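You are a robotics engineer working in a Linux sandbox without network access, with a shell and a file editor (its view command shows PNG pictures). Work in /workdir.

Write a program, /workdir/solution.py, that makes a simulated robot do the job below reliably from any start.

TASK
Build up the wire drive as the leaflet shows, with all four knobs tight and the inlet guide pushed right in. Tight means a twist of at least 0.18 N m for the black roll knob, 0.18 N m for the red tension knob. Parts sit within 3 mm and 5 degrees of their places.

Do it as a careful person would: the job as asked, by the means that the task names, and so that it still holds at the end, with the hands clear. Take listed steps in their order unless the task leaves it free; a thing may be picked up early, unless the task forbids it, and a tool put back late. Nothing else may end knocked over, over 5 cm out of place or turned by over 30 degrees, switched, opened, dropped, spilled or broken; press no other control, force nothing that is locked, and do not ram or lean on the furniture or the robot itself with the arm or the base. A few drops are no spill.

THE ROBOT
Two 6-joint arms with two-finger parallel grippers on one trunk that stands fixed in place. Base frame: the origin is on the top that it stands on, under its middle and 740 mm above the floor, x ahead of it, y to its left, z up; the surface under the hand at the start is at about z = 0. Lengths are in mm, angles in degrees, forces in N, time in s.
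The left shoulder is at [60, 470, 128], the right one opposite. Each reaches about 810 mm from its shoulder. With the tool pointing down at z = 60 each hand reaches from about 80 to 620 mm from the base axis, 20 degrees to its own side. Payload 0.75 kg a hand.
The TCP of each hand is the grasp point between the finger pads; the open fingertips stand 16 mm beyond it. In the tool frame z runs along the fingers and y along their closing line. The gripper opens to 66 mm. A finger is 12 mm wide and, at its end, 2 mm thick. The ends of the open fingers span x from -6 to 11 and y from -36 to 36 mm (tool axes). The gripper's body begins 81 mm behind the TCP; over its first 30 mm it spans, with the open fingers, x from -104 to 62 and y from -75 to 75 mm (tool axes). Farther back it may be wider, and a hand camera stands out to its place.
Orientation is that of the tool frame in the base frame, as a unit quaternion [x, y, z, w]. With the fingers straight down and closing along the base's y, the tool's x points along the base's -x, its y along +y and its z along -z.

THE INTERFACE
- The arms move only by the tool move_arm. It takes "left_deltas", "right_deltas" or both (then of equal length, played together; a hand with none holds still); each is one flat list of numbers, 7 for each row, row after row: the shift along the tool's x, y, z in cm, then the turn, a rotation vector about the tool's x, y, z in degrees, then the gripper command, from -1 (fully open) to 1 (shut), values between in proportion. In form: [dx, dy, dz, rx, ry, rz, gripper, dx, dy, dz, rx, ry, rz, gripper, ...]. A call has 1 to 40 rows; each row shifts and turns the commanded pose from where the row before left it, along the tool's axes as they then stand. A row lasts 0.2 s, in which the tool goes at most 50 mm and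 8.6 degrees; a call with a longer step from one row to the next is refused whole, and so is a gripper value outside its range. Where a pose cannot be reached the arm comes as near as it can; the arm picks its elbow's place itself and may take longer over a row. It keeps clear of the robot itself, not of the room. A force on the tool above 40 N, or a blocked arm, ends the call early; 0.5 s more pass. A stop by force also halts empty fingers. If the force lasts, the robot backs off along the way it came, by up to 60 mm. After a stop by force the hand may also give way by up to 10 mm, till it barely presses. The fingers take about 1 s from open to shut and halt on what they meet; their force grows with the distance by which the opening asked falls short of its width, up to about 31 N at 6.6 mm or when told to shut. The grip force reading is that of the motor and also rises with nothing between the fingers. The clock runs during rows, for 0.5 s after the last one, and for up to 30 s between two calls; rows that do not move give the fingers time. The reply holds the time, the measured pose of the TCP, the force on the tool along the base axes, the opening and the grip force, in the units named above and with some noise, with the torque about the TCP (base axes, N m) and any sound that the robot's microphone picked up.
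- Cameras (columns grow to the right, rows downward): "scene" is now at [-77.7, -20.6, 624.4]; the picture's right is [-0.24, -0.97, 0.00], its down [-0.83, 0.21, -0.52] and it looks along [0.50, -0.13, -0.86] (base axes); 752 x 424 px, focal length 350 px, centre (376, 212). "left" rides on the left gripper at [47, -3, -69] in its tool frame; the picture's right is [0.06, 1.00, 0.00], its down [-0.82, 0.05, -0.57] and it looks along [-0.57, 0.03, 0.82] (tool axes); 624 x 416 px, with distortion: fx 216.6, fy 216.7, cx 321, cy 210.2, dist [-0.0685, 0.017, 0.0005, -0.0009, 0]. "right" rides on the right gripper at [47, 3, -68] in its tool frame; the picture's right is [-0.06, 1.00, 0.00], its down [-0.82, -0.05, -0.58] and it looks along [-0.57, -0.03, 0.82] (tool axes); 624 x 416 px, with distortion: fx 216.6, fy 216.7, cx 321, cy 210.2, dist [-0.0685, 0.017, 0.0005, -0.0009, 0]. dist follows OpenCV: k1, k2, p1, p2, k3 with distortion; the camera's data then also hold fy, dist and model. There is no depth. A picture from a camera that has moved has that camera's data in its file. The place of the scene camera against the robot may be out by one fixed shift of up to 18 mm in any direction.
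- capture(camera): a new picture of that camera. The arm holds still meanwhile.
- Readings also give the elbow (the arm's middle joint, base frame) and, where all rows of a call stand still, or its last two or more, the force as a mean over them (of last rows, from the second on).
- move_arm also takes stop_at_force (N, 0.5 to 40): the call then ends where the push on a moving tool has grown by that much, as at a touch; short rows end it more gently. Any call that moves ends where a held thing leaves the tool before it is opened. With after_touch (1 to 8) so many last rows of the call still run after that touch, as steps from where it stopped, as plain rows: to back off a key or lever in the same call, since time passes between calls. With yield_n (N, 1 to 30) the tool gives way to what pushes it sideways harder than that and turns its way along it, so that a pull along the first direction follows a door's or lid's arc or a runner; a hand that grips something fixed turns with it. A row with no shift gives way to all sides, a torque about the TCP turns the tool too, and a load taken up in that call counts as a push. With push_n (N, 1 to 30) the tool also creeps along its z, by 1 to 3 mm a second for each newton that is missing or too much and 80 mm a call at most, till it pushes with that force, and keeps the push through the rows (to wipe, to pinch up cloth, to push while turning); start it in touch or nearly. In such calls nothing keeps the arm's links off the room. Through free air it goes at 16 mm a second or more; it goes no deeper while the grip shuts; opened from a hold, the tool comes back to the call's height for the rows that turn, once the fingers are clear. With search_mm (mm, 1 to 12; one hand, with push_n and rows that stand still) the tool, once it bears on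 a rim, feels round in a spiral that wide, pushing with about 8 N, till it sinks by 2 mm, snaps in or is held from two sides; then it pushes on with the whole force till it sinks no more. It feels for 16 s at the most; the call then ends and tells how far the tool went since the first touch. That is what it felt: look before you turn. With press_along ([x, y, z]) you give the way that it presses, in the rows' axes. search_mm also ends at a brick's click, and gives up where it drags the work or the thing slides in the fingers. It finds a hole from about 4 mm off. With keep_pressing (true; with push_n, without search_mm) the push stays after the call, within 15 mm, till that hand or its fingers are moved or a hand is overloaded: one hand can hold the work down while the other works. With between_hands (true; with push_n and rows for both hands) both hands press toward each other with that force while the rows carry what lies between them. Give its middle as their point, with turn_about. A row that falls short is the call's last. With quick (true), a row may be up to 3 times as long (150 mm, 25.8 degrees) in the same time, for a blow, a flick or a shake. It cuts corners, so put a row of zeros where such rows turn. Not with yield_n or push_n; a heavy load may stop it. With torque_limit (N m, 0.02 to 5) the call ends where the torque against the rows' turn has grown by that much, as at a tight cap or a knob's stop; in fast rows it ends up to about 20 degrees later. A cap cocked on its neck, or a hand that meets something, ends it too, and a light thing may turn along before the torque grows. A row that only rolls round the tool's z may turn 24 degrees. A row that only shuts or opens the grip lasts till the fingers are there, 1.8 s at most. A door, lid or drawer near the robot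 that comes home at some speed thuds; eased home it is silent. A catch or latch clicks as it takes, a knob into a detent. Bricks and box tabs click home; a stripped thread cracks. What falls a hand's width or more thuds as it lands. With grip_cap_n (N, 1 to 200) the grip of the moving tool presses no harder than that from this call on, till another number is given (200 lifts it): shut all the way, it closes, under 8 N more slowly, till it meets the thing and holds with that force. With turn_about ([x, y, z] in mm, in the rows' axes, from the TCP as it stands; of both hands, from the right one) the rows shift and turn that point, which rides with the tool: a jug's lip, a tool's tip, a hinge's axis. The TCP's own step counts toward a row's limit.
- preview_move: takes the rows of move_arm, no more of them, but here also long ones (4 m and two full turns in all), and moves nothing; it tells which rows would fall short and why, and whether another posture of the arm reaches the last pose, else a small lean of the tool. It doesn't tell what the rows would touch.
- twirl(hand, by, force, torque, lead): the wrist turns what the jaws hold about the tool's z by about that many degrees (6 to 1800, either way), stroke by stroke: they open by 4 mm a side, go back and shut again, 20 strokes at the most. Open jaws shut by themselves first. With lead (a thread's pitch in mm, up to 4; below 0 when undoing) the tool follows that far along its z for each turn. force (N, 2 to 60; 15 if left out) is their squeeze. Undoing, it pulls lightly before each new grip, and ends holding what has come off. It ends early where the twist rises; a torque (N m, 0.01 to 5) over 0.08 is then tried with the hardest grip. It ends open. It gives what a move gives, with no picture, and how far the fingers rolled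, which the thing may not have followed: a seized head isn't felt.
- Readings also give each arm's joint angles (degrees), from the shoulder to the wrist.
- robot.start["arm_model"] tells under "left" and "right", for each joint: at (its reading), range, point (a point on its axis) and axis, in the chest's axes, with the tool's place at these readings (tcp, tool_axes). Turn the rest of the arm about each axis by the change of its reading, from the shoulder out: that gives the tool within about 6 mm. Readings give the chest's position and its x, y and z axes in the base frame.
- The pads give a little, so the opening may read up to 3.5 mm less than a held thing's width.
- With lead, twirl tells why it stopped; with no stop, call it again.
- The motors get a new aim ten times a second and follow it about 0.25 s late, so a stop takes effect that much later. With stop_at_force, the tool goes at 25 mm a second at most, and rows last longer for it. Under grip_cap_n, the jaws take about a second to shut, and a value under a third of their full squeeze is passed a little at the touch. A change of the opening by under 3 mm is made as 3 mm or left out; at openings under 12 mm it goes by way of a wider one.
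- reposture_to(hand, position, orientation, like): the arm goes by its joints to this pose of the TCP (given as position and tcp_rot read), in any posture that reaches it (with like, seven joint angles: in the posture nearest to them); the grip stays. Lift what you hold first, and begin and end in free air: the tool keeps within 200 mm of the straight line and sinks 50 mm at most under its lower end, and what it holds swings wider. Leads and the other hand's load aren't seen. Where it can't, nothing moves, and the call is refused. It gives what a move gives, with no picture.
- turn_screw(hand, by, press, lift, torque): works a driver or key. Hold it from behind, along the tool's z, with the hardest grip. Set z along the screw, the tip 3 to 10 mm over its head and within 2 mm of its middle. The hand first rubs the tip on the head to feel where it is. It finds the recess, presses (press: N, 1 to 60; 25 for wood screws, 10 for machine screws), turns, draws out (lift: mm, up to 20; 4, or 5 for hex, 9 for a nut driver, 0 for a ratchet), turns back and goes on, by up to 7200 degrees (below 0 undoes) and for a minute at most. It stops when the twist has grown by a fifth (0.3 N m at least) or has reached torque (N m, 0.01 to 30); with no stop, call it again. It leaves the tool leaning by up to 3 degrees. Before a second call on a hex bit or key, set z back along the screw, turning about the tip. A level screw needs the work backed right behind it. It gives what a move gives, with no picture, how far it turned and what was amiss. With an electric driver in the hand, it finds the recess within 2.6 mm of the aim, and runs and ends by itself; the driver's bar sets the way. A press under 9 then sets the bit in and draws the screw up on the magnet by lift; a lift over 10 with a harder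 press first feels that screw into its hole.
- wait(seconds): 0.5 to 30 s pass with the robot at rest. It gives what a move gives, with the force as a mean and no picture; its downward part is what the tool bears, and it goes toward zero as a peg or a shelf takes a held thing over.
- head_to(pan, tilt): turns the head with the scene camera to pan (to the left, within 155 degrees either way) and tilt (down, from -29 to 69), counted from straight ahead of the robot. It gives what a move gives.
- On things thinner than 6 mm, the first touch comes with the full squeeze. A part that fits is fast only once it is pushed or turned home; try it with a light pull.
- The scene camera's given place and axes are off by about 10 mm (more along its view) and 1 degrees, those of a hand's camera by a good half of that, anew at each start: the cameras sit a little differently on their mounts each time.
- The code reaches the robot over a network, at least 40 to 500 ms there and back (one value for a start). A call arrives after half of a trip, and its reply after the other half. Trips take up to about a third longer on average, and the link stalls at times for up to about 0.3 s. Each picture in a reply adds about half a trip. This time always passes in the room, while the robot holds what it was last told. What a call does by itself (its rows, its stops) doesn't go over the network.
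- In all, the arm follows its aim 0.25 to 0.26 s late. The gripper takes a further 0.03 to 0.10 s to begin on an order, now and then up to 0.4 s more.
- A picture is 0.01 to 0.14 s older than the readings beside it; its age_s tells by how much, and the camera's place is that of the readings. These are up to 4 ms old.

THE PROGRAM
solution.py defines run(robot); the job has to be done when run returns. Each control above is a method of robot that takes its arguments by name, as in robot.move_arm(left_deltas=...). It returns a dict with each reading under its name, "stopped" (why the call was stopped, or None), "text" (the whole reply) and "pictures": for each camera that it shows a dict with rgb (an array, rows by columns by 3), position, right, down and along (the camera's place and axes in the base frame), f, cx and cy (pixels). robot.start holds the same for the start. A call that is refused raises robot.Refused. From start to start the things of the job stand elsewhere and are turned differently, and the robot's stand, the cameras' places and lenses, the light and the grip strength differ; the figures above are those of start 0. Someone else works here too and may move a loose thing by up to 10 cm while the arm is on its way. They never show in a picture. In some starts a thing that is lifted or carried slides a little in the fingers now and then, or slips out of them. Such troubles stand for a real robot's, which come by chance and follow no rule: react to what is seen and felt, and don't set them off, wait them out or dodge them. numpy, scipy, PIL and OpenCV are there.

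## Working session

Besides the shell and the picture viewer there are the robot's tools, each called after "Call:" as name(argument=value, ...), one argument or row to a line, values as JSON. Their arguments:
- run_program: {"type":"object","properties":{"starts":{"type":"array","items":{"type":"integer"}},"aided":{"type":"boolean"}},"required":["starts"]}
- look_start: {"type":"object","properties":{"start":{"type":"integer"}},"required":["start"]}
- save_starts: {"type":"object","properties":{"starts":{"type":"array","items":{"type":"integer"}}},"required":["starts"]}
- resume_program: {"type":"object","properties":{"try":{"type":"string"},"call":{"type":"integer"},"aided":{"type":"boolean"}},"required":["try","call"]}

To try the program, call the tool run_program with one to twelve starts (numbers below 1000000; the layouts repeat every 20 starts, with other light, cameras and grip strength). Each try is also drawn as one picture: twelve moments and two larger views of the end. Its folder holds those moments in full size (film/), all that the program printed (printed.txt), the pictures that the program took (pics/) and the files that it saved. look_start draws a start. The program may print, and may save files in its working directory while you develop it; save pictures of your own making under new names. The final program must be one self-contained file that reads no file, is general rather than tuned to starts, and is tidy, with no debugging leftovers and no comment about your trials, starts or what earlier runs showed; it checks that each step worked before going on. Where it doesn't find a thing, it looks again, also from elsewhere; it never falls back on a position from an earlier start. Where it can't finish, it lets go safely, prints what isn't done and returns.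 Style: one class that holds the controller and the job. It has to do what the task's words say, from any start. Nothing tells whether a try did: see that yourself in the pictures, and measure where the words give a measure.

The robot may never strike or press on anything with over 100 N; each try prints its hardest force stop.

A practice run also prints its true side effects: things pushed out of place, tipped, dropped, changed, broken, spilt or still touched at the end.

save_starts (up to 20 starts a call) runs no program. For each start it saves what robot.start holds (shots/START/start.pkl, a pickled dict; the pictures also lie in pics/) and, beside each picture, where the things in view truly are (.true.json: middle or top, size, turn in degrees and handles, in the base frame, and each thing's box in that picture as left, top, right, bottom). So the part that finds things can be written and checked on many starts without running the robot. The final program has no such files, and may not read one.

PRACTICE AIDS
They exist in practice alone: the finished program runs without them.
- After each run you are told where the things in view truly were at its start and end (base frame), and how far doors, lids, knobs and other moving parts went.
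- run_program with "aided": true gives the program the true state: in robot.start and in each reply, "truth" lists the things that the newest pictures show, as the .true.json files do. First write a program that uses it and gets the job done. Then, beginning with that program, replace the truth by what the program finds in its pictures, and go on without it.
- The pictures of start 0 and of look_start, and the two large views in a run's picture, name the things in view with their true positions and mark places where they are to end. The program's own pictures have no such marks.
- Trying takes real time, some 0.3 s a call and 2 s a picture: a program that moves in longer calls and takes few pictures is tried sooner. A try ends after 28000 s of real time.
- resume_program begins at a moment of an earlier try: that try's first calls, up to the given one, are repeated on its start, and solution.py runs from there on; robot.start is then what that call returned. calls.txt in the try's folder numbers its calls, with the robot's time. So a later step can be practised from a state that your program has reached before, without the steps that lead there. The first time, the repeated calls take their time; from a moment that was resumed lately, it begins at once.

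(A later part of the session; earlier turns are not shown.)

```bash
cd /workdir/src; cat a_geo.py b_models.py
```

```text
"""Builds up the wire drive in the order of its leaflet.

Lengths are in mm and angles in degrees. A pose is a 4 x 4 matrix.
"""
import cv2
import numpy as np
from scipy.spatial.transform import Rotation

# ---------------------------------------------------------------- poses


def twist(d):
    """The pose of a shift (first three numbers) and a rotation vector (last three)."""
    pose = np.eye(4)
    pose[:3, :3] = cv2.Rodrigues(np.radians(np.asarray(d[3:], float)))[0]
    pose[:3, 3] = d[:3]
    return pose


def untwist(pose):
    return np.r_[pose[:3, 3], Rotation.from_matrix(pose[:3, :3]).as_rotvec(degrees=True)]


def shift(x=0.0, y=0.0, z=0.0):
    pose = np.eye(4)
    pose[:3, 3] = x, y, z
    return pose


def turn(axis, angle):
    i, j = {'x': (1, 2), 'y': (2, 0), 'z': (0, 1)}[axis]
    pose = np.eye(4)
    pose[i, i] = pose[j, j] = np.cos(np.radians(angle))
    pose[j, i] = np.sin(np.radians(angle))
    pose[i, j] = -pose[j, i]
    return pose


def inv(pose):
    return np.linalg.inv(pose)


def apply(pose, points):
    return np.asarray(points, float) @ pose[:3, :3].T + pose[:3, 3]


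def unit(v):
    return v / (np.linalg.norm(v, axis=-1, keepdims=True) + 1e-12)


def wrap(angle, period=360):
    return (angle + period / 2) % period - period / 2


def yaw_of(pose):
    return np.degrees(np.arctan2(pose[1, 0] - pose[0, 1], pose[0, 0] + pose[1, 1]))


def tilt_of(pose):
    return np.degrees(np.arccos(np.clip(pose[2, 2], -1, 1)))


def spread(*deviations):
    return np.diag(np.square(np.array(deviations, float)))


def spread_at(covariance, pose):
    """The same doubt, told in a frame that has that pose in the first."""
    slopes = np.transpose([untwist(inv(pose) @ twist(d) @ pose) / 0.01 for d in np.eye(6) * 0.01])
    return slopes @ covariance @ slopes.T


def levelled(pose):
    return shift(*pose[:3, 3]) @ turn('z', yaw_of(pose))


def apart(a, b):
    return np.linalg.norm(a[:3, 3] - b[:3, 3])


def askew(a, b):
    return np.degrees(np.arccos(np.clip(((a[:3, :3] * b[:3, :3]).sum() - 1) / 2, -1, 1)))


# ---------------------------------------------------------------- the arms

SIDE = {'left': -1, 'right': 1}
UPPER_ARM, FOREARM, HAND_LENGTH, ELBOW_BEND = 305.9, 300.0, 199.7, 11.31
JOINT_LOW = np.array([-175, -104, 2, -175, -105, -175.0])
JOINT_HIGH = np.array([79, 70, 152, 175, 126, 175.0])  # Beyond these the arm meets its own base.
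DOWN = turn('y', 180)
OTHER = {'left': 'right', 'right': 'left'}
CAMERA_MOUNT = {'left': twist([47.3, -2.9, -67.8, -28.075, -26.413, 83.595]),
                'right': twist([46.95, 2.5, -68.2, -26.872, -28.505, 90.184])}


def shoulder(hand):
    return np.array([60, -470 * SIDE[hand], 128.0])


def forward(hand, q):
    """The tool's pose at the joint angles q."""
    s = SIDE[hand]
    return (shift(*shoulder(hand)) @ turn('z', s * q[0]) @ turn('y', q[1] + ELBOW_BEND)
            @ shift(z=UPPER_ARM) @ turn('y', q[2] - 90 - ELBOW_BEND) @ shift(FOREARM)
            @ turn('x', s * q[3]) @ turn('y', q[4]) @ turn('x', s * q[5])
            @ shift(HAND_LENGTH) @ turn('y', 90))


def joints(hand, pose):
    """The joint angles, elbow up, for a pose of the tool; None if it is too far away."""
    s = SIDE[hand]
    wrist = pose[:3, 3] - pose[:3, 2] * HAND_LENGTH - shoulder(hand)
    d = np.linalg.norm(wrist)
    if not 60 < d < UPPER_ARM + FOREARM - 0.2:
        return None
    waist = np.degrees(np.arctan2(wrist[1], wrist[0]))
    lift = np.degrees(np.arccos((UPPER_ARM ** 2 + d * d - FOREARM ** 2) / (2 * UPPER_ARM * d)))
    inner = np.degrees(np.arccos((UPPER_ARM ** 2 + FOREARM ** 2 - d * d) / (2 * UPPER_ARM * FOREARM)))
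    q1 = 90 - np.degrees(np.arcsin(wrist[2] / d)) - lift - ELBOW_BEND
    q2 = 180 - inner + ELBOW_BEND
    m = (turn('z', waist) @ turn('y', q1 + q2 - 90)).T @ pose @ turn('y', -90)
    q3, q4, q5 = np.degrees([np.arctan2(m[1, 0], -m[2, 0]), np.arccos(np.clip(m[0, 0], -1, 1)),
                             np.arctan2(m[0, 1], m[0, 2])])
    return np.array([s * waist, q1, q2, s * q3, q4, s * q5])


def motor_aim(hand, q, lag):
    """The commanded pose at which the joints rest at q; lag (-1 to 1) is their place within friction."""
    reach = np.hypot(*(forward(hand, q)[:2, 3] - shoulder(hand)[:2]))
    friction = np.array([0.1, 0.15 + 0.0013 * reach, 0.38, 0.2, 0.25, 0.18])
    sag = np.array([0, friction[1] + 0.2, 0.45, 0, 0, 0])
    return forward(hand, q - sag - lag * friction)


# ---------------------------------------------------------------- shapes
#
# A shape is a list of convex solids. Each solid carries marks: points on its edges, by which it is
# found in a picture. A mark is a row of: point (3), direction (3), the normals of the two faces
# that meet there (3 + 3), the edge's rounding, and its weight as an outline and as a crease.


def marks_along(a, b, n1, n2, rounding=0.0, weights=(1, 0.5), step=2.5, trim=1.5):
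    a, b = np.array(a, float), np.array(b, float)
    length = np.linalg.norm(b - a) - 2 * trim
    count = max(1, int(length / step))
    points = a + np.outer(trim + length * (np.arange(count) + 0.5) / count, unit(b - a))
    return np.c_[points, np.tile(np.r_[unit(b - a), n1, n2, rounding, weights], (count, 1))]


def marks_around(radius, z, face, side, rounding=0.0, weights=(1, 0.5), centre=(0, 0)):
    """Marks on a circle where a face (+1 up, -1 down) meets a wall (side 1) or just ends (side 0)."""
    count = max(12, int(radius * 3.5))
    angle = np.arange(count) * 2 * np.pi / count
    out = np.c_[np.cos(angle), np.sin(angle), 0 * angle]
    up = np.tile([0, 0, face], (count, 1))
    points = out * (radius - rounding) + [*centre, z - face * rounding]
    return np.c_[points, np.cross([0, 0, 1], out), up, out if side else up,
                 np.tile([rounding, *weights], (count, 1))]


def prism(outline, z0, z1, colour, at=np.eye(4), rounding=0.0, weights=(1, 0.5), holes=(), step=2.5):
    """An upright prism on an anticlockwise outline, with holes (x, y, radius) in its top."""
    outline = np.array(outline, float)
    along = unit(np.roll(outline, -1, 0) - outline)
    normals = np.c_[along[:, 1], -along[:, 0], 0 * along[:, 0]]
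    before = np.roll(normals, 1, 0)
    corners = np.c_[outline, 0 * along[:, 0]]
    core = corners - rounding * (normals + before) / (1 + (normals * before).sum(1))[:, None]
    low, high = core + [0, 0, z0 + rounding], core + [0, 0, z1 - rounding]
    marks = [marks_around(r, z1, 1, 0, weights=(0, 1), centre=(x, y)) for x, y, r in holes]
    for i, normal in enumerate(normals):
        j = (i + 1) % len(normals)
        marks += [marks_along(low[i], high[i], before[i], normal, rounding, weights, step),
                  marks_along(high[i], high[j], [0, 0, 1], normal, rounding, weights, step),
                  marks_along(low[i], low[j], [0, 0, -1], normal, rounding, weights, step)]
    rim = np.linspace(corners, np.roll(corners, -1, 0), 4, endpoint=False).reshape(-1, 3)
    return dict(at=at, colour=colour, marks=np.vstack(marks), z=(z0, z1), corners=corners, rim=rim, holes=holes,
                normals=normals, offsets=(normals * corners).sum(1), slack=0.3 + 0.35 * rounding,
                size=np.hypot(np.hypot(*outline.T).max(), max(-z0, z1)))


def box(x, y, z, colour, **options):
    return prism([(x[0], y[0]), (x[1], y[0]), (x[1], y[1]), (x[0], y[1])], *z, colour, **options)


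def rod(radius, z0, z1, colour, at=np.eye(4), show='side top foot', rounding=0.0, holes=(), weight=1.0):
    """An upright cylinder; show names the edges that are sharp enough to be looked for."""
    marks = [np.zeros((0, 15))] + [marks_around(r, z1, 1, 0, weights=(0, 1)) for r in holes]
    if 'top' in show:
        marks.append(marks_around(radius, z1, 1, 1, rounding, (weight, weight / 2)))
    if 'foot' in show:
        marks.append(marks_around(radius, z0, -1, 1, rounding, (weight, 0)))
    rim = np.array([turn('z', angle)[:3, 0] * radius for angle in range(0, 360, 30)])
    return dict(at=at, colour=colour, marks=np.vstack(marks), z=(z0, z1), radius=radius, rim=rim,
                holes=[(0, 0, r) for r in holes], side=weight * ('side' in show), slack=0.3 + 0.35 * rounding,
                size=np.hypot(radius, max(-z0, z1)))


def placed(shape, pose):
    return [dict(solid, at=pose @ solid['at']) for solid in shape]


def hull(shape):
    """Points on the upper and lower rims of the shape's solids."""
    return np.vstack([apply(solid['at'], solid['rim'] + [0, 0, z]) for solid in shape for z in solid['z']])


def solid_edges(solid, eye):
    """Points, directions, outward normals (zero on creases) and weights of the edges facing the eye."""
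    eye = apply(inv(solid['at']), eye)
    m = solid['marks']
    a, b = (((eye - m[:, :3]) * m[:, i:i + 3]).sum(1, keepdims=True) for i in (6, 9))
    crease = (a > 0) & (b > 0)
    normals = unit(np.where(crease, m[:, 6:9] + m[:, 9:12], abs(b) * m[:, 6:9] + abs(a) * m[:, 9:12]))
    weights = np.where(crease, m[:, 14:], m[:, 13:14] * ((a > 0) | (b > 0)))
    rows = [np.c_[m[:, :3] + m[:, 12:13] * normals, m[:, 3:6], normals * ~crease, weights]]
    if solid.get('side') and np.hypot(*eye[:2]) > 1.2 * solid['radius']:
        z = np.arange(solid['z'][0] + 1.5, solid['z'][1] - 1, 2)
        for sign in (-1, 1):
            angle = np.arctan2(eye[1], eye[0]) + sign * np.arccos(solid['radius'] / np.hypot(*eye[:2]))
            out = np.array([np.cos(angle), np.sin(angle), 0])
            rows.append(np.c_[out * solid['radius'] + np.outer(z, [0, 0, 1]),
                              np.tile(np.r_[0, 0, 1, out, solid['side']], (len(z), 1))])
    rows = np.vstack(rows)
    rows = rows[rows[:, 9] > 0]
    axes = solid['at'][:3, :3].T
    return np.c_[apply(solid['at'], rows[:, :3]), rows[:, 3:6] @ axes, rows[:, 6:9] @ axes, rows[:, 9]]


def ray_entry(solid, eye, points, grow=0.0):
    """Where the rays from the eye (0) to the points (1) enter the solid; inf where they miss it."""
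    back = inv(solid['at'])
    eye = apply(back, eye)
    rays = apply(back, points) - eye + 1e-9
    ends = (np.array(solid['z']) + [-grow, grow] - eye[2]) / rays[:, 2:]
    enter, leave = ends.min(1), ends.max(1)
    if 'radius' in solid:
        a, b = (rays[:, :2] ** 2).sum(1), rays[:, :2] @ eye[:2]
        root = np.sqrt(np.maximum(b * b - a * (eye[:2] @ eye[:2] - (solid['radius'] + grow) ** 2), 0))
        enter, leave = np.maximum(enter, (-b - root) / a), np.minimum(leave, (-b + root) / a)
    else:
        rate = rays @ solid['normals'].T
        cuts = (solid['offsets'] + grow - solid['normals'] @ eye) / rate
        enter = np.maximum(enter, np.where(rate < 0, cuts, -np.inf).max(1))
        leave = np.minimum(leave, np.where(rate > 0, cuts, np.inf).min(1))
    return np.where((enter < leave) & (leave > 0), enter, np.inf)


def gap_to(shape, points):
    """The distance of each point from the shape, below zero inside it."""
    gaps = np.full(len(points), np.inf)
    for solid in shape:
        p = apply(inv(solid['at']), points)
        if 'radius' in solid:
            across = np.hypot(p[:, 0], p[:, 1]) - solid['radius']
        else:
            across = (p @ solid['normals'].T - solid['offsets']).max(1)
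        along = np.maximum(solid['z'][0] - p[:, 2], p[:, 2] - solid['z'][1])
        outside = np.hypot(np.maximum(across, 0), np.maximum(along, 0))
        gaps = np.minimum(gaps, outside + np.minimum(np.maximum(across, along), 0))
    return gaps


# ---------------------------------------------------------------- the drive and its parts
#
# The drive's frame lies on the table under the two dowels, x toward the motor and y along the wire.
# A part's frame lies in the plane on which it stands, turned as it is to sit on the drive.

ALONG_X, ALONG_Y = turn('y', 90), turn('x', -90)
PLATE = box((-65, 70), (-100, 100), (40, 50), 'grey', rounding=2.7, weights=(1, 0), step=3)
BLOCKS = [box((-13, 13), (-11, 11), (47, 81), 'grey', at=shift(0, y), rounding=0.8, step=3) for y in (87, -87)]
DRIVE = [PLATE, *BLOCKS,
         rod(5, 97, 98, 'grey', shift(z=69) @ ALONG_Y, show='', holes=[4.3]),
         rod(21, 50, 63, 'grey', shift(-35), show=''),
         rod(3.9, -125, -69, 'brass', shift(z=69) @ ALONG_Y, show='side'),
         box((-60, 65), (-92, 92), (0, 41), 'blue', weights=(0, 0)),
         box((-12, 12), (-114, 114), (0, 7), 'black', weights=(0, 0)),
         rod(23, 60, 131, 'black', shift(0, -20, 24) @ ALONG_X, show='')]
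for sign in (1, -1):
    DRIVE += [rod(8.9, 50, 52, 'grey', shift(-20.5, 40 * sign), show='top', weight=0.6),
              rod(4.9, 52, 74, 'grey', shift(-20.5, 40 * sign), show='side'),
              rod(4, 74, 84, 'grey', shift(-20.5, 40 * sign), show='side'),
              rod(2.4, 50, 60.5, 'grey', shift(0, 9 * sign), show='side foot'),
              rod(3.9, 50, 73.5, 'grey', shift(44, 17 * sign), show='side foot'),
              rod(3.9, 50, 81, 'grey', shift(44, 63 * sign), show='side foot')]
LEAFLET = [box((0, 4), (-215, 215), (0, 330), 'white', at=turn('y', 35))]

LYING = shift(z=8) @ turn('x', 90)
HEXAGON = [(9.15 * np.cos(a), 9.15 * np.sin(a)) for a in np.arange(6) * np.pi / 3]
SHAPES = {
    'centre guide': [box((-7.9, 7.9), (-16.9, 16.9), (0, 33.9), 'white', rounding=0.7, step=2)],
    'gear': [rod(21.1, 0, 10.9, 'steel', weight=0.3), rod(10.85, 10.9, 22, 'steel', holes=[5.1]),
             rod(9.87, 22, 23, 'steel', show='top', holes=[6.1])],
    'feed roll': [rod(19.9, 0, 13.7, 'blue', rounding=0.3, holes=[11.45])],
    'black knob': [rod(14.4, 4.9, 16.9, 'black', weight=0.4), rod(13.7, 16.9, 17.9, 'black', show='top', weight=0.5),
                   rod(12.25, 17.9, 20, 'black', show='top'), rod(9, 0, 4.9, 'black', show='')],
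    'pressure arm': [box((-11.9, 11.9), (-33.9, 33.9), (0, 22), 'light', rounding=0.4,
                         holes=[(0, 23, 4.2), (0, -23, 4.2)]),
                     rod(14.9, 12.5, 25.7, 'black', shift(-27.3), show='side top', rounding=0.5),
                     rod(5, 25.7, 27.5, 'light', shift(-27.3), show='top'),
                     box((-37.6, -11.9), (-11.8, 11.8), (0, 12.5), 'light', weights=(0.4, 0))],
    'red knob': [rod(13, 5.3, 23.85, 'red', weight=0.4), rod(12.55, 23.85, 26.05, 'red', show='top', weight=0.5),
                 rod(11.1, 26.05, 28, 'red', show='top'), rod(9, 0, 5.3, 'red', show='')],
    'inlet guide': [prism(HEXAGON, -18, 0, 'brass', LYING, rounding=0.1, step=1.5),
                    rod(3.8, 0, 23, 'brass', LYING, show='side'), rod(2.1, 23, 28.8, 'brass', LYING, show='top')],
}
PERIOD = dict.fromkeys(SHAPES, 0) | {'centre guide': 180, 'pressure arm': 360, 'inlet guide': 360}
# The dark markings on the centre guide, which are its seam, the wire's mouths and the dowel holes: for each
# a point, the normal of the face, and the way from the point to plain ground on either side.
MARKINGS = np.array([marking for s in (1, -1) for marking in (
    *[((7.9 * s, y, 14), (s, 0, 0), (0, 0, 3)) for y in (-8, 0, 8)],
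    ((0, 16.9 * s, 19), (0, s, 0), (5, 0, 0)), ((0, 9 * s, 0), (0, 0, -1), (5, 0, 0)))])
ROLLED_INLET = placed(SHAPES['inlet guide'], LYING @ turn('z', 30) @ inv(LYING))
# The share of a part's edges that a picture shows when nothing is amiss.
CLEARNESS = {'centre guide': 0.9, 'gear': 0.6, 'feed roll': 0.87, 'black knob': 0.62, 'pressure arm': 0.85,
             'red knob': 0.75, 'inlet guide': 0.8}

# The fingers' edges in the tool frame, for the finger on the +y side of a shut gripper.
FINGER_EDGES = [((5, 0, 16.56), (0, 0, 16.44), (0, -1, 1)),
                ((-3.81, 0.57, 10), (-18.32, 4.62, -30), (-1, -1, 0)),
                ((9.34, 3.84, 12), (14.1, 14.43, -12), (1, 0.3, 0))]
FINGER_OUTLINE = [(8.4, 0, 16.6), (8.4, 1.9, 16.6), (14.1, 14.4, -12), (14.1, 40, -12), (14.1, 90, -12),
                  (-30, 70, -60), (-31, 8.1, -65), (-18.3, 4.6, -30), (-1.5, 0, 16.5)]


# Sections of a finger: z, from x, to x, thickness.
FINGER_SECTIONS = [(-70, -25, 25, 27), (-45, -28, 28, 27), (-25, -16.5, 18, 20), (-12, -12, 14, 14.4),
                   (0, -7.4, 11.7, 9.1), (8, -4.6, 10, 5.6), (16.5, -1.5, 8.4, 2)]
FINGERTIPS = shift(3.4, 0, 16.5)
# Ways in which a part may have slid between the fingers.
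SLIDES = [shift(x, 0, z) @ FINGERTIPS @ turn('y', pitch) @ inv(FINGERTIPS)
          for x in (0, -4, 4) for z in (0, -4, 4) for pitch in range(-35, 36, 7) if abs(pitch) < 15 or z == 0]


def hand_points(opening):
    """Points on the hand's surface in the tool frame, and the room that each should be given."""
    sections = np.array(FINGER_SECTIONS)
    points = []
    for z in (16.5, 12, 8, 4, 0, -6, -12, -18, -25, -35, -45, -58, -70):
        x0, x1, thick = (np.interp(z, sections[:, 0], column) for column in sections.T[1:])
        points += [(x, side * (opening / 2 + y), z) for x in np.linspace(x0, x1, 3)
                   for y in (0.1 * (16.5 - z), thick) for side in (1, -1)]
    points += [(x, y, -81) for x in range(-36, 63, 14) for y in range(-75, 76, 15)]
    points += [(x, y, -81) for x in range(-104, -40, 17) for y in range(-30, 31, 15)]
    points += [(-104, y, -125) for y in (-30, 0, 30)]
    points += [(x, y, z) for x, z in ((42, -58), (55, -59), (68, -60), (68, -85)) for y in (-15, 0, 15)]
    points = np.array(points, float)
    return points, np.interp(points[:, 2], (-80, 16.5), (8, 0))


def grip_at(x, y, z, heading, pitch, tips=FINGERTIPS):
    """A part's pose in the tool frame, held with the fingertips at that point of it."""
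    lifted = shift(x, y, z + 5 * abs(np.sin(np.radians(pitch))))
    return inv(lifted @ turn('z', heading) @ turn('y', pitch) @ DOWN @ inv(tips))


def grips(x, y, z, headings, width, cost=0.0, fits=True, skews=(0,)):
    return [dict(pose=grip_at(x, y, z, heading, pitch), width=width, cost=cost + (pitch / 20) ** 2,
                 fits=fits and -30 < pitch < 20, skews=skews)
            for heading in headings for pitch in (0, -12, -24, -33, -41, 15, 28, 40)]


def knob_grips(z, width):
    """A knob is screwed on only when it is held on the axis of the wrist."""
    on_axis = dict(pose=grip_at(0, 0, z, 0, 0, shift(z=16.5)), width=width, cost=0, fits=True, skews=(0,))
    return [on_axis] + grips(0, 0, z - 1, [0], width, fits=False)


def clear_of_hand(kind, grip):
    return gap_to(placed(SHAPES[kind], grip['pose']), hand_points(grip['width'] + 13)[0]).min() > 1.5


# The ways to hold each part: its pose in the tool frame, its width there, a cost, whether it can be fitted so,
# the angles by which the hand may come askew, because the fingers turn a flat-sided part as they shut,
# and the step in which the grip can be spun round the part.
SKEWS = (0, -15, 15)
GRIPS = {'centre guide': grips(0, 0, 17, [90], 15.8, skews=SKEWS) + grips(0, 0, 17, [0], 33.8, 0.5, skews=SKEWS),
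         'gear': grips(0, 0, 12.5, [0], 21.6),
         'feed roll': grips(0, 0, 2.5, [0], 39.8),
         'black knob': knob_grips(8, 28.8),
         'pressure arm': (grips(0, 28, 5, [90, 270], 23.8, skews=SKEWS) + grips(0, -28, 5, [90, 270], 23.8, skews=SKEWS)
                          + grips(-27.3, 0, 14, [0, 180], 29.8, 2, fits=False)),
         'red knob': knob_grips(9, 26),
         'inlet guide': (grips(0, 11.5, 2.5, [90, 270], 18.3, skews=SKEWS)
                         + grips(0, -5.4, 2.5, [0, 180], 46.8, 3, fits=False))}
GRIPS = {kind: [dict(grip, spin=PERIOD[kind] or 15) for grip in ways if clear_of_hand(kind, grip)]
         for kind, ways in GRIPS.items()}

# How a part may lie after a fall: the point and width at which it is then gripped, what it shows from below,
# the heading of the axis about which it has toppled, and the leans at which it comes to rest.
WASHER = rod(9.1, -2, 0.1, 'brass', DOWN, holes=[4.3], show='top')
ARM_UNDERSIDE = [rod(4.3, -1, 0, 'light', shift(0, y) @ DOWN, show='', holes=[4.2]) for y in (23, -23)]
FALLS = [('centre guide', (0, 0, 17), 33.8, [], 0, (90, 180)),
         ('centre guide', (0, 0, 17), 15.8, [], 90, (90,)),
         ('gear', (0, 0, 5.5), 42.2, [rod(18, -1, 0, 'steel', DOWN, show='', holes=[5.1])], 0, (25, 90, 133, 180)),
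         ('feed roll', (0, 0, 6.9), 39.8, [rod(19, -1, 0, 'blue', DOWN, show='', holes=[11.45])], 0, (25, 90)),
         ('black knob', (0, 0, 11), 28.8, [WASHER], 0, (42, 90, 140, 180)),
         ('pressure arm', (-27.3, 0, 18), 29.8, ARM_UNDERSIDE, 0, (90, 171)),
         ('red knob', (0, 0, 14.5), 26, [WASHER], 0, (90, 139, 180))]
UPRIGHT = {kind: kind for kind in SHAPES}
RIGHTING = 78  # How far a hand can tip a part between taking it off the table and setting it down.


def add_fallen(kind, waist, width, underside, axis, lean):
    """Makes a kind of its own of a way in which a part may lie, with grips to move it and to tip it back."""
    name, angle = '%s leaning by %d about %d' % (kind, lean, axis), min(lean, RIGHTING)
    shape = placed(SHAPES[kind] + underside, turn('y', lean) @ turn('z', axis) @ inv(shift(*waist)))
    before, after = (-hull(placed(shape, turn('y', -tipped)))[:, 2].min() for tipped in (0, angle))
    UPRIGHT[name], SHAPES[name], CLEARNESS[name] = kind, placed(shape, shift(z=before)), CLEARNESS[kind]
    PERIOD[name], GRIPS[name] = PERIOD[kind] if lean == 180 else 360, []
    tipping = [(0, 0.42 * angle), (0, 0.51 * angle), (180, -0.49 * angle), (180, -0.58 * angle)]
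    for heading, pitch in tipping + [(0, -36), (0, -8), (180, -8), (180, 28)]:
        pose = shift(3.4, 0, 11.5) @ inv(shift(z=max(before, 9.5)) @ turn('z', heading) @ turn('y', pitch) @ DOWN)
        grip = dict(pose=pose, width=width, cost=0, fits=False, skews=(0, -10, 10), spin=PERIOD[name] or 15)
        if (heading, pitch) in tipping:
            grip['tipped'] = dict(grip, pose=pose @ shift(z=before) @ turn('y', angle) @ shift(z=-after), spin=15)
        GRIPS[name] += [grip] * int(clear_of_hand(name, grip))


for *fall, leans in FALLS:
    for lean in leans:
        add_fallen(*fall, lean)

# The ways for the centre guide to lie, with their turns, that only its markings tell apart.
ON_FACE, UPSIDE_DOWN, ON_END = (name for name in SHAPES if name != UPRIGHT[name] == 'centre guide')
LOOK_ALIKES = [[('centre guide', 0), (UPSIDE_DOWN, 0), (ON_END, 90), (ON_END, 270)],
               [(ON_FACE, angle) for angle in range(0, 360, 90)]]

# The leaflet's steps: the part, its seat on the drive, the way out of the seat, and how far out the part comes free.
UP, LEFT = np.array([0, 0, 1.0]), np.array([0, 1.0, 0])
LIFT = 35 * UP
STEPS = [dict(kind=kind, seat=seat, out=out, depth=depth) for kind, seat, out, depth in [
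    ('centre guide', shift(z=50), UP, 10.5),
    *[('gear', shift(-20.5, y, 52), UP, 32) for y in (40, -40)],
    *[('feed roll', shift(-20.5, y, 63), UP, 12) for y in (40, -40)],
    *[('black knob', shift(-20.5, y, 75), UP, 9) for y in (40, -40)],
    *[('pressure arm', shift(44, y, 50), UP, 31) for y in (40, -40)],
    *[('red knob', shift(44, y, 72), UP, 9) for y in (63, -63)],
    ('inlet guide', shift(0, 98, 61), LEFT, 29)]]


def shape_of(part):
    return placed(SHAPES[part['kind']], part['pose'])


def middle_of(part):
    return hull(shape_of(part)).mean(0, keepdims=True)


def in_workspace(part):
    """Whether a part lies within the arms' reach, and not where the robot's own feet stand."""
    place = middle_of(part)[0, :2]
    return np.hypot(*place) > 60 and 115 < min(np.hypot(*(place - shoulder(hand)[:2])) for hand in SIDE) < 700


def overlap(a, b):
    """Whether two sightings of parts claim the same piece of the table."""
    def reaches_into(part, other):
        inner = [(corners + corners.mean(0)) / 2 for corners in (hull([solid]) for solid in shape_of(part))]
        return gap_to(shape_of(other), middle_of(part))[0] < 4 or gap_to(shape_of(other), np.vstack(inner)).min() < 0
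    return apart(a['pose'], b['pose']) < 90 and (reaches_into(a, b) or reaches_into(b, a))
```

```bash
cd /workdir/src; cat c_vision.py
```

```text
# ---------------------------------------------------------------- pictures


def project(view, points):
    """Pixels of points given in the camera's frame."""
    depth = np.maximum(points[..., 2], 1)
    x, y = np.clip(points[..., 0] / depth, -2.2, 2.2), np.clip(points[..., 1] / depth, -2.2, 2.2)
    k1, k2, p1, p2, _ = view.get('dist', np.zeros(5))
    r = x * x + y * y
    bulge = 1 + k1 * r + k2 * r * r
    u = x * bulge + 2 * p1 * x * y + p2 * (r + 2 * x * x)
    v = y * bulge + p1 * (r + 2 * y * y) + 2 * p2 * x * y
    return np.stack([view['f'] * u + view['cx'], view.get('fy', view['f']) * v + view['cy']], -1)


def lookup(image, pixels, outside=0):
    """The image's values at the nearest pixels."""
    u, v = np.round(pixels[..., 0]).astype(int), np.round(pixels[..., 1]).astype(int)
    inside = (u >= 3) & (u < image.shape[1] - 3) & (v >= 3) & (v < image.shape[0] - 3)
    values = image[v * inside, u * inside]
    values[~inside] = outside
    return values


def finger_mask(view, mount, width):
    """True where the fingers may fill the picture of their hand's camera."""
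    mask = np.zeros(view['rgb'].shape[:2], np.uint8)
    corners = np.array(FINGER_OUTLINE) + [0, width / 2, 0]
    outline = np.linspace(corners, np.roll(corners, -1, 0), 6, axis=1).reshape(-1, 3)
    for sign in (1, -1):
        pixels = project(view, apply(inv(mount), outline * [1, sign, 1]))
        cv2.fillPoly(mask, [np.round(pixels).astype(np.int32)], 1)
    return cv2.dilate(mask, cv2.getStructuringElement(cv2.MORPH_ELLIPSE, (7, 7))) > 0


def finger_edges(width):
    rows = [marks_along(a, b, out, out, step=1.5, trim=0) for a, b, out in FINGER_EDGES]
    rows = np.vstack(rows)[:, :10]
    rows[:, 1] += width / 2
    rows[:, 9] = 1
    return np.vstack([rows, rows * [1, -1, 1, 1, -1, 1, 1, -1, 1, 1]])


def edge_channels(rgb):
    image = cv2.GaussianBlur(rgb.astype(np.float32), (0, 0), 0.6)
    r, g, b = image.transpose(2, 0, 1)
    return np.dstack([image.mean(2), 1.5 * (r - b), 1.5 * (g - (r + b) / 2)])


def visible_edges(view, shape, pose, screens=()):
    """The shape's edges that the view can show; pose takes the shape to the camera's frame."""
    eye = inv(pose)[:3, 3]
    rows = np.vstack([solid_edges(solid, eye) for solid in shape])
    points = apply(pose, rows[:, :3])
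    rows = rows[(points[:, 2] > 20) & lookup(view['free'], project(view, points))]
    for solid in shape:
        rows = rows[ray_entry(solid, eye, rows[:, :3], -solid['slack']) >= 1]
    for solid in screens:
        rows = rows[ray_entry(solid, eye, rows[:, :3], 1.5) >= 1]
    return rows


def find_edges(image, pixels, normals, reach, falling):
    """Offsets along the normals to the best edge within reach, and its strength (0 for none)."""
    steps = np.arange(-reach - 1.5, reach + 1.6, 0.5)
    profile = 0
    for aside in (-1, 0, 1):
        start = pixels + aside * normals[:, ::-1] * [-1, 1]
        grid = (start[:, None] + normals[:, None] * steps[:, None]).astype(np.float32)
        samples = cv2.remap(image, grid, None, cv2.INTER_CUBIC, borderMode=cv2.BORDER_REPLICATE)
        profile = profile + samples.reshape(len(pixels), len(steps), -1) / 3
    slope = (profile[:, :-3] - profile[:, 3:]) / 1.5
    slope = np.maximum(slope[..., 0], 0) if falling else np.linalg.norm(slope, axis=2)
    places = steps[2:-3] + 0.25
    left, middle, right = slope[:, :-2], slope[:, 1:-1], slope[:, 2:]
    peak = (middle > left) & (middle >= right) & (middle > 4)
    score = peak * middle ** 0.7 * np.exp(-0.5 * (places / (0.6 * reach)) ** 2)
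    best = np.arange(len(pixels)), score.argmax(1)
    fine = 0.25 * (left - right)[best] / np.minimum((left - 2 * middle + right)[best], -1e-6)
    return (places[best[1]] + fine) * peak[best], middle[best] * peak[best]


def fit_edges(view, edges_at, prior, covariance, coarse=(), fine=(4, 2.5, 2, 2), likeness=None, start=None):
    """Moves a shape from its prior pose (camera frame) till its edges lie on those of the picture.

    The coarse passes look for the outline only, where the likeness image falls. Returns the pose, its
    covariance and the share of the edges that the picture bears out.
    """
    pose = prior if start is None else start
    stiffness = np.linalg.inv(covariance)
    information, share = stiffness, 0.0
    for number, reach in enumerate((*coarse, *fine)):
        rough = number < len(coarse)
        rows = edges_at(pose)
        if rough:
            rows = rows[rows[:, 6:9].any(1)]
        if len(rows) < 8:
            return prior, covariance, 0.0
        points = rows[:, :3]
        pixels = project(view, apply(pose, points))
        along = unit(project(view, apply(pose, points + 0.1 * rows[:, 3:6])) - pixels)
        normals = along[:, ::-1] * [-1, 1]
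        outward = project(view, apply(pose, points + 0.1 * rows[:, 6:9])) - pixels
        normals[(normals * outward).sum(1) < 0] *= -1
        offsets, strength = find_edges(likeness if rough else view['edges'], pixels, normals, reach, rough)
        found = pixels + normals * offsets[:, None]
        for step in range(5):
            errors = [((project(view, apply(pose @ twist(d), points)) - found) * normals).sum(1)
                      for d in np.eye(7, 6, -1) * 0.01]
            error, slopes = errors[0], (np.array(errors[1:]) - errors[0]).T / 0.01
            scale = max(0.6, 0.5 * reach / (step + 1))
            weights = rows[:, 9] * np.minimum(strength / 12, 1) / (1.5 * scale * (1 + (error / scale) ** 2)) ** 2
            information = slopes.T @ (slopes * weights[:, None]) + stiffness
            pull = slopes.T @ (weights * error) + stiffness @ untwist(inv(prior) @ pose)
            pose = pose @ twist(-np.linalg.solve(information, pull))
        share = np.average((strength > 0) & (abs(error) < 0.8), weights=rows[:, 9])
    return pose, np.linalg.inv(information), share


# Warmth, greenness and lightness of each material against the table's wood: the means, then the spreads.
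# Walls look warmer and darker than tops, because the table lights them.
MATERIALS = {'wood': (0, 0, -0.1, 0.1, 0.035, 0.5), 'white': (-0.47, -0.04, 0.52, 0.14, 0.06, 0.2),
             'light': (-0.5, -0.03, 0.12, 0.14, 0.06, 0.3), 'steel': (-0.48, -0.04, -0.12, 0.15, 0.06, 0.42),
             'black': (-0.42, -0.04, -1.05, 0.17, 0.06, 0.28), 'blue': (-1.4, -0.1, -0.45, 0.29, 0.08, 0.45),
             'red': (0.78, -0.55, -0.5, 0.3, 0.13, 0.4), 'brass': (0.2, 0.14, -0.3, 0.17, 0.055, 0.45)}
MATERIALS.update({name + ' wall': np.add(values, (0.16, 0.02, -0.3, 0.02, 0, 0.04))
                  for name, values in MATERIALS.items() if name != 'wood'})


def tones(rgb):
    r, g, b = np.log(cv2.GaussianBlur(rgb.astype(np.float32), (0, 0), 0.7) + 6).transpose(2, 0, 1)
    return np.dstack([r - b, g - (r + b) / 2, (r + g + b) / 3])


def level_grid(step, height=0):
    """Points of a level plane over the table, in rows along y."""
    return np.mgrid[-60:760:step, -570:570:step, height:height + 1].transpose(1, 2, 3, 0)[:, :, 0]


def seen_at(view, image, points):
    return lookup(image, project(view, apply(inv(view['pose']), points)))


def wood_tone(view):
    """The colour of the table in this picture."""
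    points = level_grid(6)[25:90, 40:-40]
    seen = seen_at(view, tones(view['rgb']), points)[seen_at(view, view['free'], points)]
    return np.median(seen[abs(seen[:, 0] - np.percentile(seen[:, 0], 75)) < 0.15], axis=0)


def likenesses(rgb, wood):
    """For each material, an image (0 to 1) of how much more each pixel is like it than like the wood."""
    tone = (tones(rgb) - wood).astype(np.float32)
    odds = {name: np.exp(-0.5 * np.square((tone - np.float32(m[:3])) / np.float32(m[3:])).sum(2))
            for name, m in MATERIALS.items()}
    return {name: odd / (odd + (name != 'wood') * odds['wood'] + 0.05) for name, odd in odds.items()}


def find_patch(view, material, height, inner, outer):
    """The pose of a level rectangle of that material with wood round it, and how well it matches."""
    grid = level_grid(2, height)
    votes = seen_at(view, (view['like'][material] - view['like']['wood']) * view['free'], grid)
    votes = cv2.copyMakeBorder(votes, *[120] * 4, cv2.BORDER_CONSTANT)
    best = np.eye(4), 0.0
    for yaw in range(-30, 31, 2):
        pattern = np.zeros((241, 241), np.float32)
        for (x0, x1, y), value in ((outer, -1), (inner, 1)):
            corners = apply(turn('z', yaw), [(x0, -y, 0), (x1, -y, 0), (x1, y, 0), (x0, y, 0)])
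            cv2.fillPoly(pattern, [np.round(120 + corners[:, 1::-1] / 2).astype(np.int32)], value)
        _, score, _, (j, i) = cv2.minMaxLoc(cv2.matchTemplate(votes, pattern, cv2.TM_CCORR) / abs(pattern).sum())
        if score > best[1]:
            best = shift(*grid[i, j, :2]) @ turn('z', yaw), score
    return best


def find_drive(view):
    return find_patch(view, 'steel', 50, (-65, 70, 100), (-85, 90, 120))


def find_leaflet(view):
    return find_patch(view, 'white wall', 0, (0, 30, 215), (-25, 20, 235))


def find_wall(view):
    """A solid that fills the room beyond the table's far edge."""
    grid = level_grid(4)
    edge = grid[seen_at(view, view['like']['wood'], grid).mean(1) > 0.25, 0, 0].max(initial=500)
    return box((0, 200), (-900, 900), (0, 900), 'white', at=shift(edge - 15), step=500)


def covered(view, shape):
    """True where the shape lies in the picture, with a little to spare."""
    rows, columns = view['free'].shape
    pixels = np.mgrid[1.5:columns:4, 1.5:rows:4].T
    matrix = np.array([[view['f'], 0, view['cx']], [0, view.get('fy', view['f']), view['cy']], [0, 0, 1]])
    rays = cv2.undistortPoints(pixels.reshape(-1, 1, 2), matrix, np.array(view.get('dist', np.zeros(5)), float))
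    points = apply(view['pose'], np.c_[rays[:, 0], np.ones(len(rays))] * 1000)
    hit = np.any([ray_entry(solid, view['pose'][:3, 3], points, 3) < 1 for solid in shape], axis=0)
    return cv2.resize(np.float32(hit).reshape(pixels.shape[:2]), (columns, rows)) > 0.3


def template(shape, eye):
    """Points on the shape as the eye sees it, by material; those listed as wood lie just round it."""
    corners = hull(shape)
    centre = (corners.min(0) + corners.max(0)) / 2
    size = np.linalg.norm(corners - centre, axis=1).max() + 8
    aims = centre + np.mgrid[-1:1:30j, -1:1:30j].reshape(2, -1).T @ np.linalg.svd([centre - eye])[2][1:] * size
    depths = np.array([[ray_entry(solid, eye, aims, grow) for solid in shape] for grow in (0, 1.5, 6)])
    inner, near, outer = depths.min(1)
    points = eye + (aims - eye) * np.minimum(np.where(np.isinf(inner), outer, inner), 9)[:, None]
    groups = [('wood', np.isfinite(outer) & np.isinf(near))]
    for solid, depth in zip(shape, depths[0]):
        hit = np.isfinite(depth) & (depth == inner)
        for x, y, radius in solid['holes']:
            hit &= np.hypot(*(apply(inv(solid['at']), points)[:, :2] - (x, y)).T) > radius + 1
        top = gap_to([solid], points + 3 * UP) > 1.5
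        groups += [(solid['colour'], hit & top), (solid['colour'] + ' wall', hit & ~top)]
    return [(material, points[chosen]) for material, chosen in groups if chosen.any()]


def match(view, shape, moves):
    """How well (0 to 1) the colours bear out the shape after each of those shifts."""
    back = inv(view['pose'])
    found, seen, counts = np.zeros((3, 2, len(moves)))
    for material, points in template(shape, view['pose'][:3, 3]):
        pixels = project(view, apply(back, points + moves[:, None]))
        clear, ring = lookup(view['clear'], pixels), int(material == 'wood')
        found[ring] += (lookup(view['like'][material], pixels) * clear).sum(1)
        seen[ring] += clear.sum(1)
        counts[ring] += len(points)
    return np.prod((found + 0.6 * (counts - seen)) / np.maximum(counts, 1), axis=0) * (seen[0] > 0.45 * counts[0])


def match_markings(view, pose):
    """How far the picture bears out (above 0) or belies the markings that the centre guide turns to the camera."""
    pose = inv(view['pose']) @ pose
    points, (normals, asides) = apply(pose, MARKINGS[:, 0]), (MARKINGS[:, 1:] @ pose[:3, :3].T).swapaxes(0, 1)
    pixels = project(view, points[:, None] + asides[:, None] * np.linspace(-1, 1, 13)[:, None])
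    blue = np.log(cv2.remap(np.float32(view['rgb'][..., 2]), np.float32(pixels), None, cv2.INTER_LINEAR) + 6)
    dip = blue[:, [0, -1]].mean(1) - blue[:, 3:-3].min(1)
    shown = np.maximum(-(normals * unit(points)).sum(1) - 0.3, 0) * lookup(view['free'], pixels).all(1)
    return shown @ np.clip(dip / 0.08 - 1, -1, 2)


def best_match(view, kind, pose, reach, turns):
    """The pose near the given one, shifted along the table and turned, that best matches the colours."""
    score = 0.0
    for size, angles in ((reach, turns), (4.5, (0, -10, 10)), (1.5, (0, -4, 4))):
        moves = np.mgrid[-1:1:7j, -1:1:7j, 0:1].reshape(3, -1).T * size
        centre = shift(*hull(placed(SHAPES[kind], pose)).mean(0))
        poses = [centre @ turn('z', angle) @ inv(centre) @ pose for angle in angles[:len(turns)]]
        scores = np.array([match(view, placed(SHAPES[kind], p), moves) for p in poses])
        i, j = np.unravel_index(scores.argmax(), scores.shape)
        pose, score = shift(*moves[j]) @ poses[i], scores[i, j]
        if score < 0.25:
            break
    return pose, score


def find_parts(view, kinds, least):
    """The kind, pose and score (above the least) of each part of those kinds on the table in this picture."""
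    found, eye = [], view['pose'][:3, 3]
    for kind in kinds:
        corners = hull(SHAPES[kind])
        centre = corners.mean(0)
        grid = level_grid(3, centre[2])
        like = sum(view['like'][colour] for colour in {solid['colour'] for solid in SHAPES[kind]})
        like = seen_at(view, np.minimum(like, 1) * view['clear'], grid)
        size = np.sqrt(np.prod(np.ptp(corners, axis=0)[:2])) / 3
        blobs = cv2.GaussianBlur(like, (0, 0), 0.3 * size) - cv2.GaussianBlur(like, (0, 0), 0.9 * size)
        peaks = (blobs == cv2.dilate(blobs, np.ones((9, 9)))) & (blobs > 0.18)
        for x, y, _ in grid[peaks & (np.linalg.norm(grid - eye, axis=2) < 2.5 * eye[2])]:
            for first in range(0, PERIOD[kind] or 1, 180):
                turns = range(first, min(first + 180, PERIOD[kind]), 20) or [0]
                found.append((kind, *best_match(view, kind, shift(x - centre[0], y - centre[1]), 12, turns)))
    return [part for part in found if part[2] > least]
```

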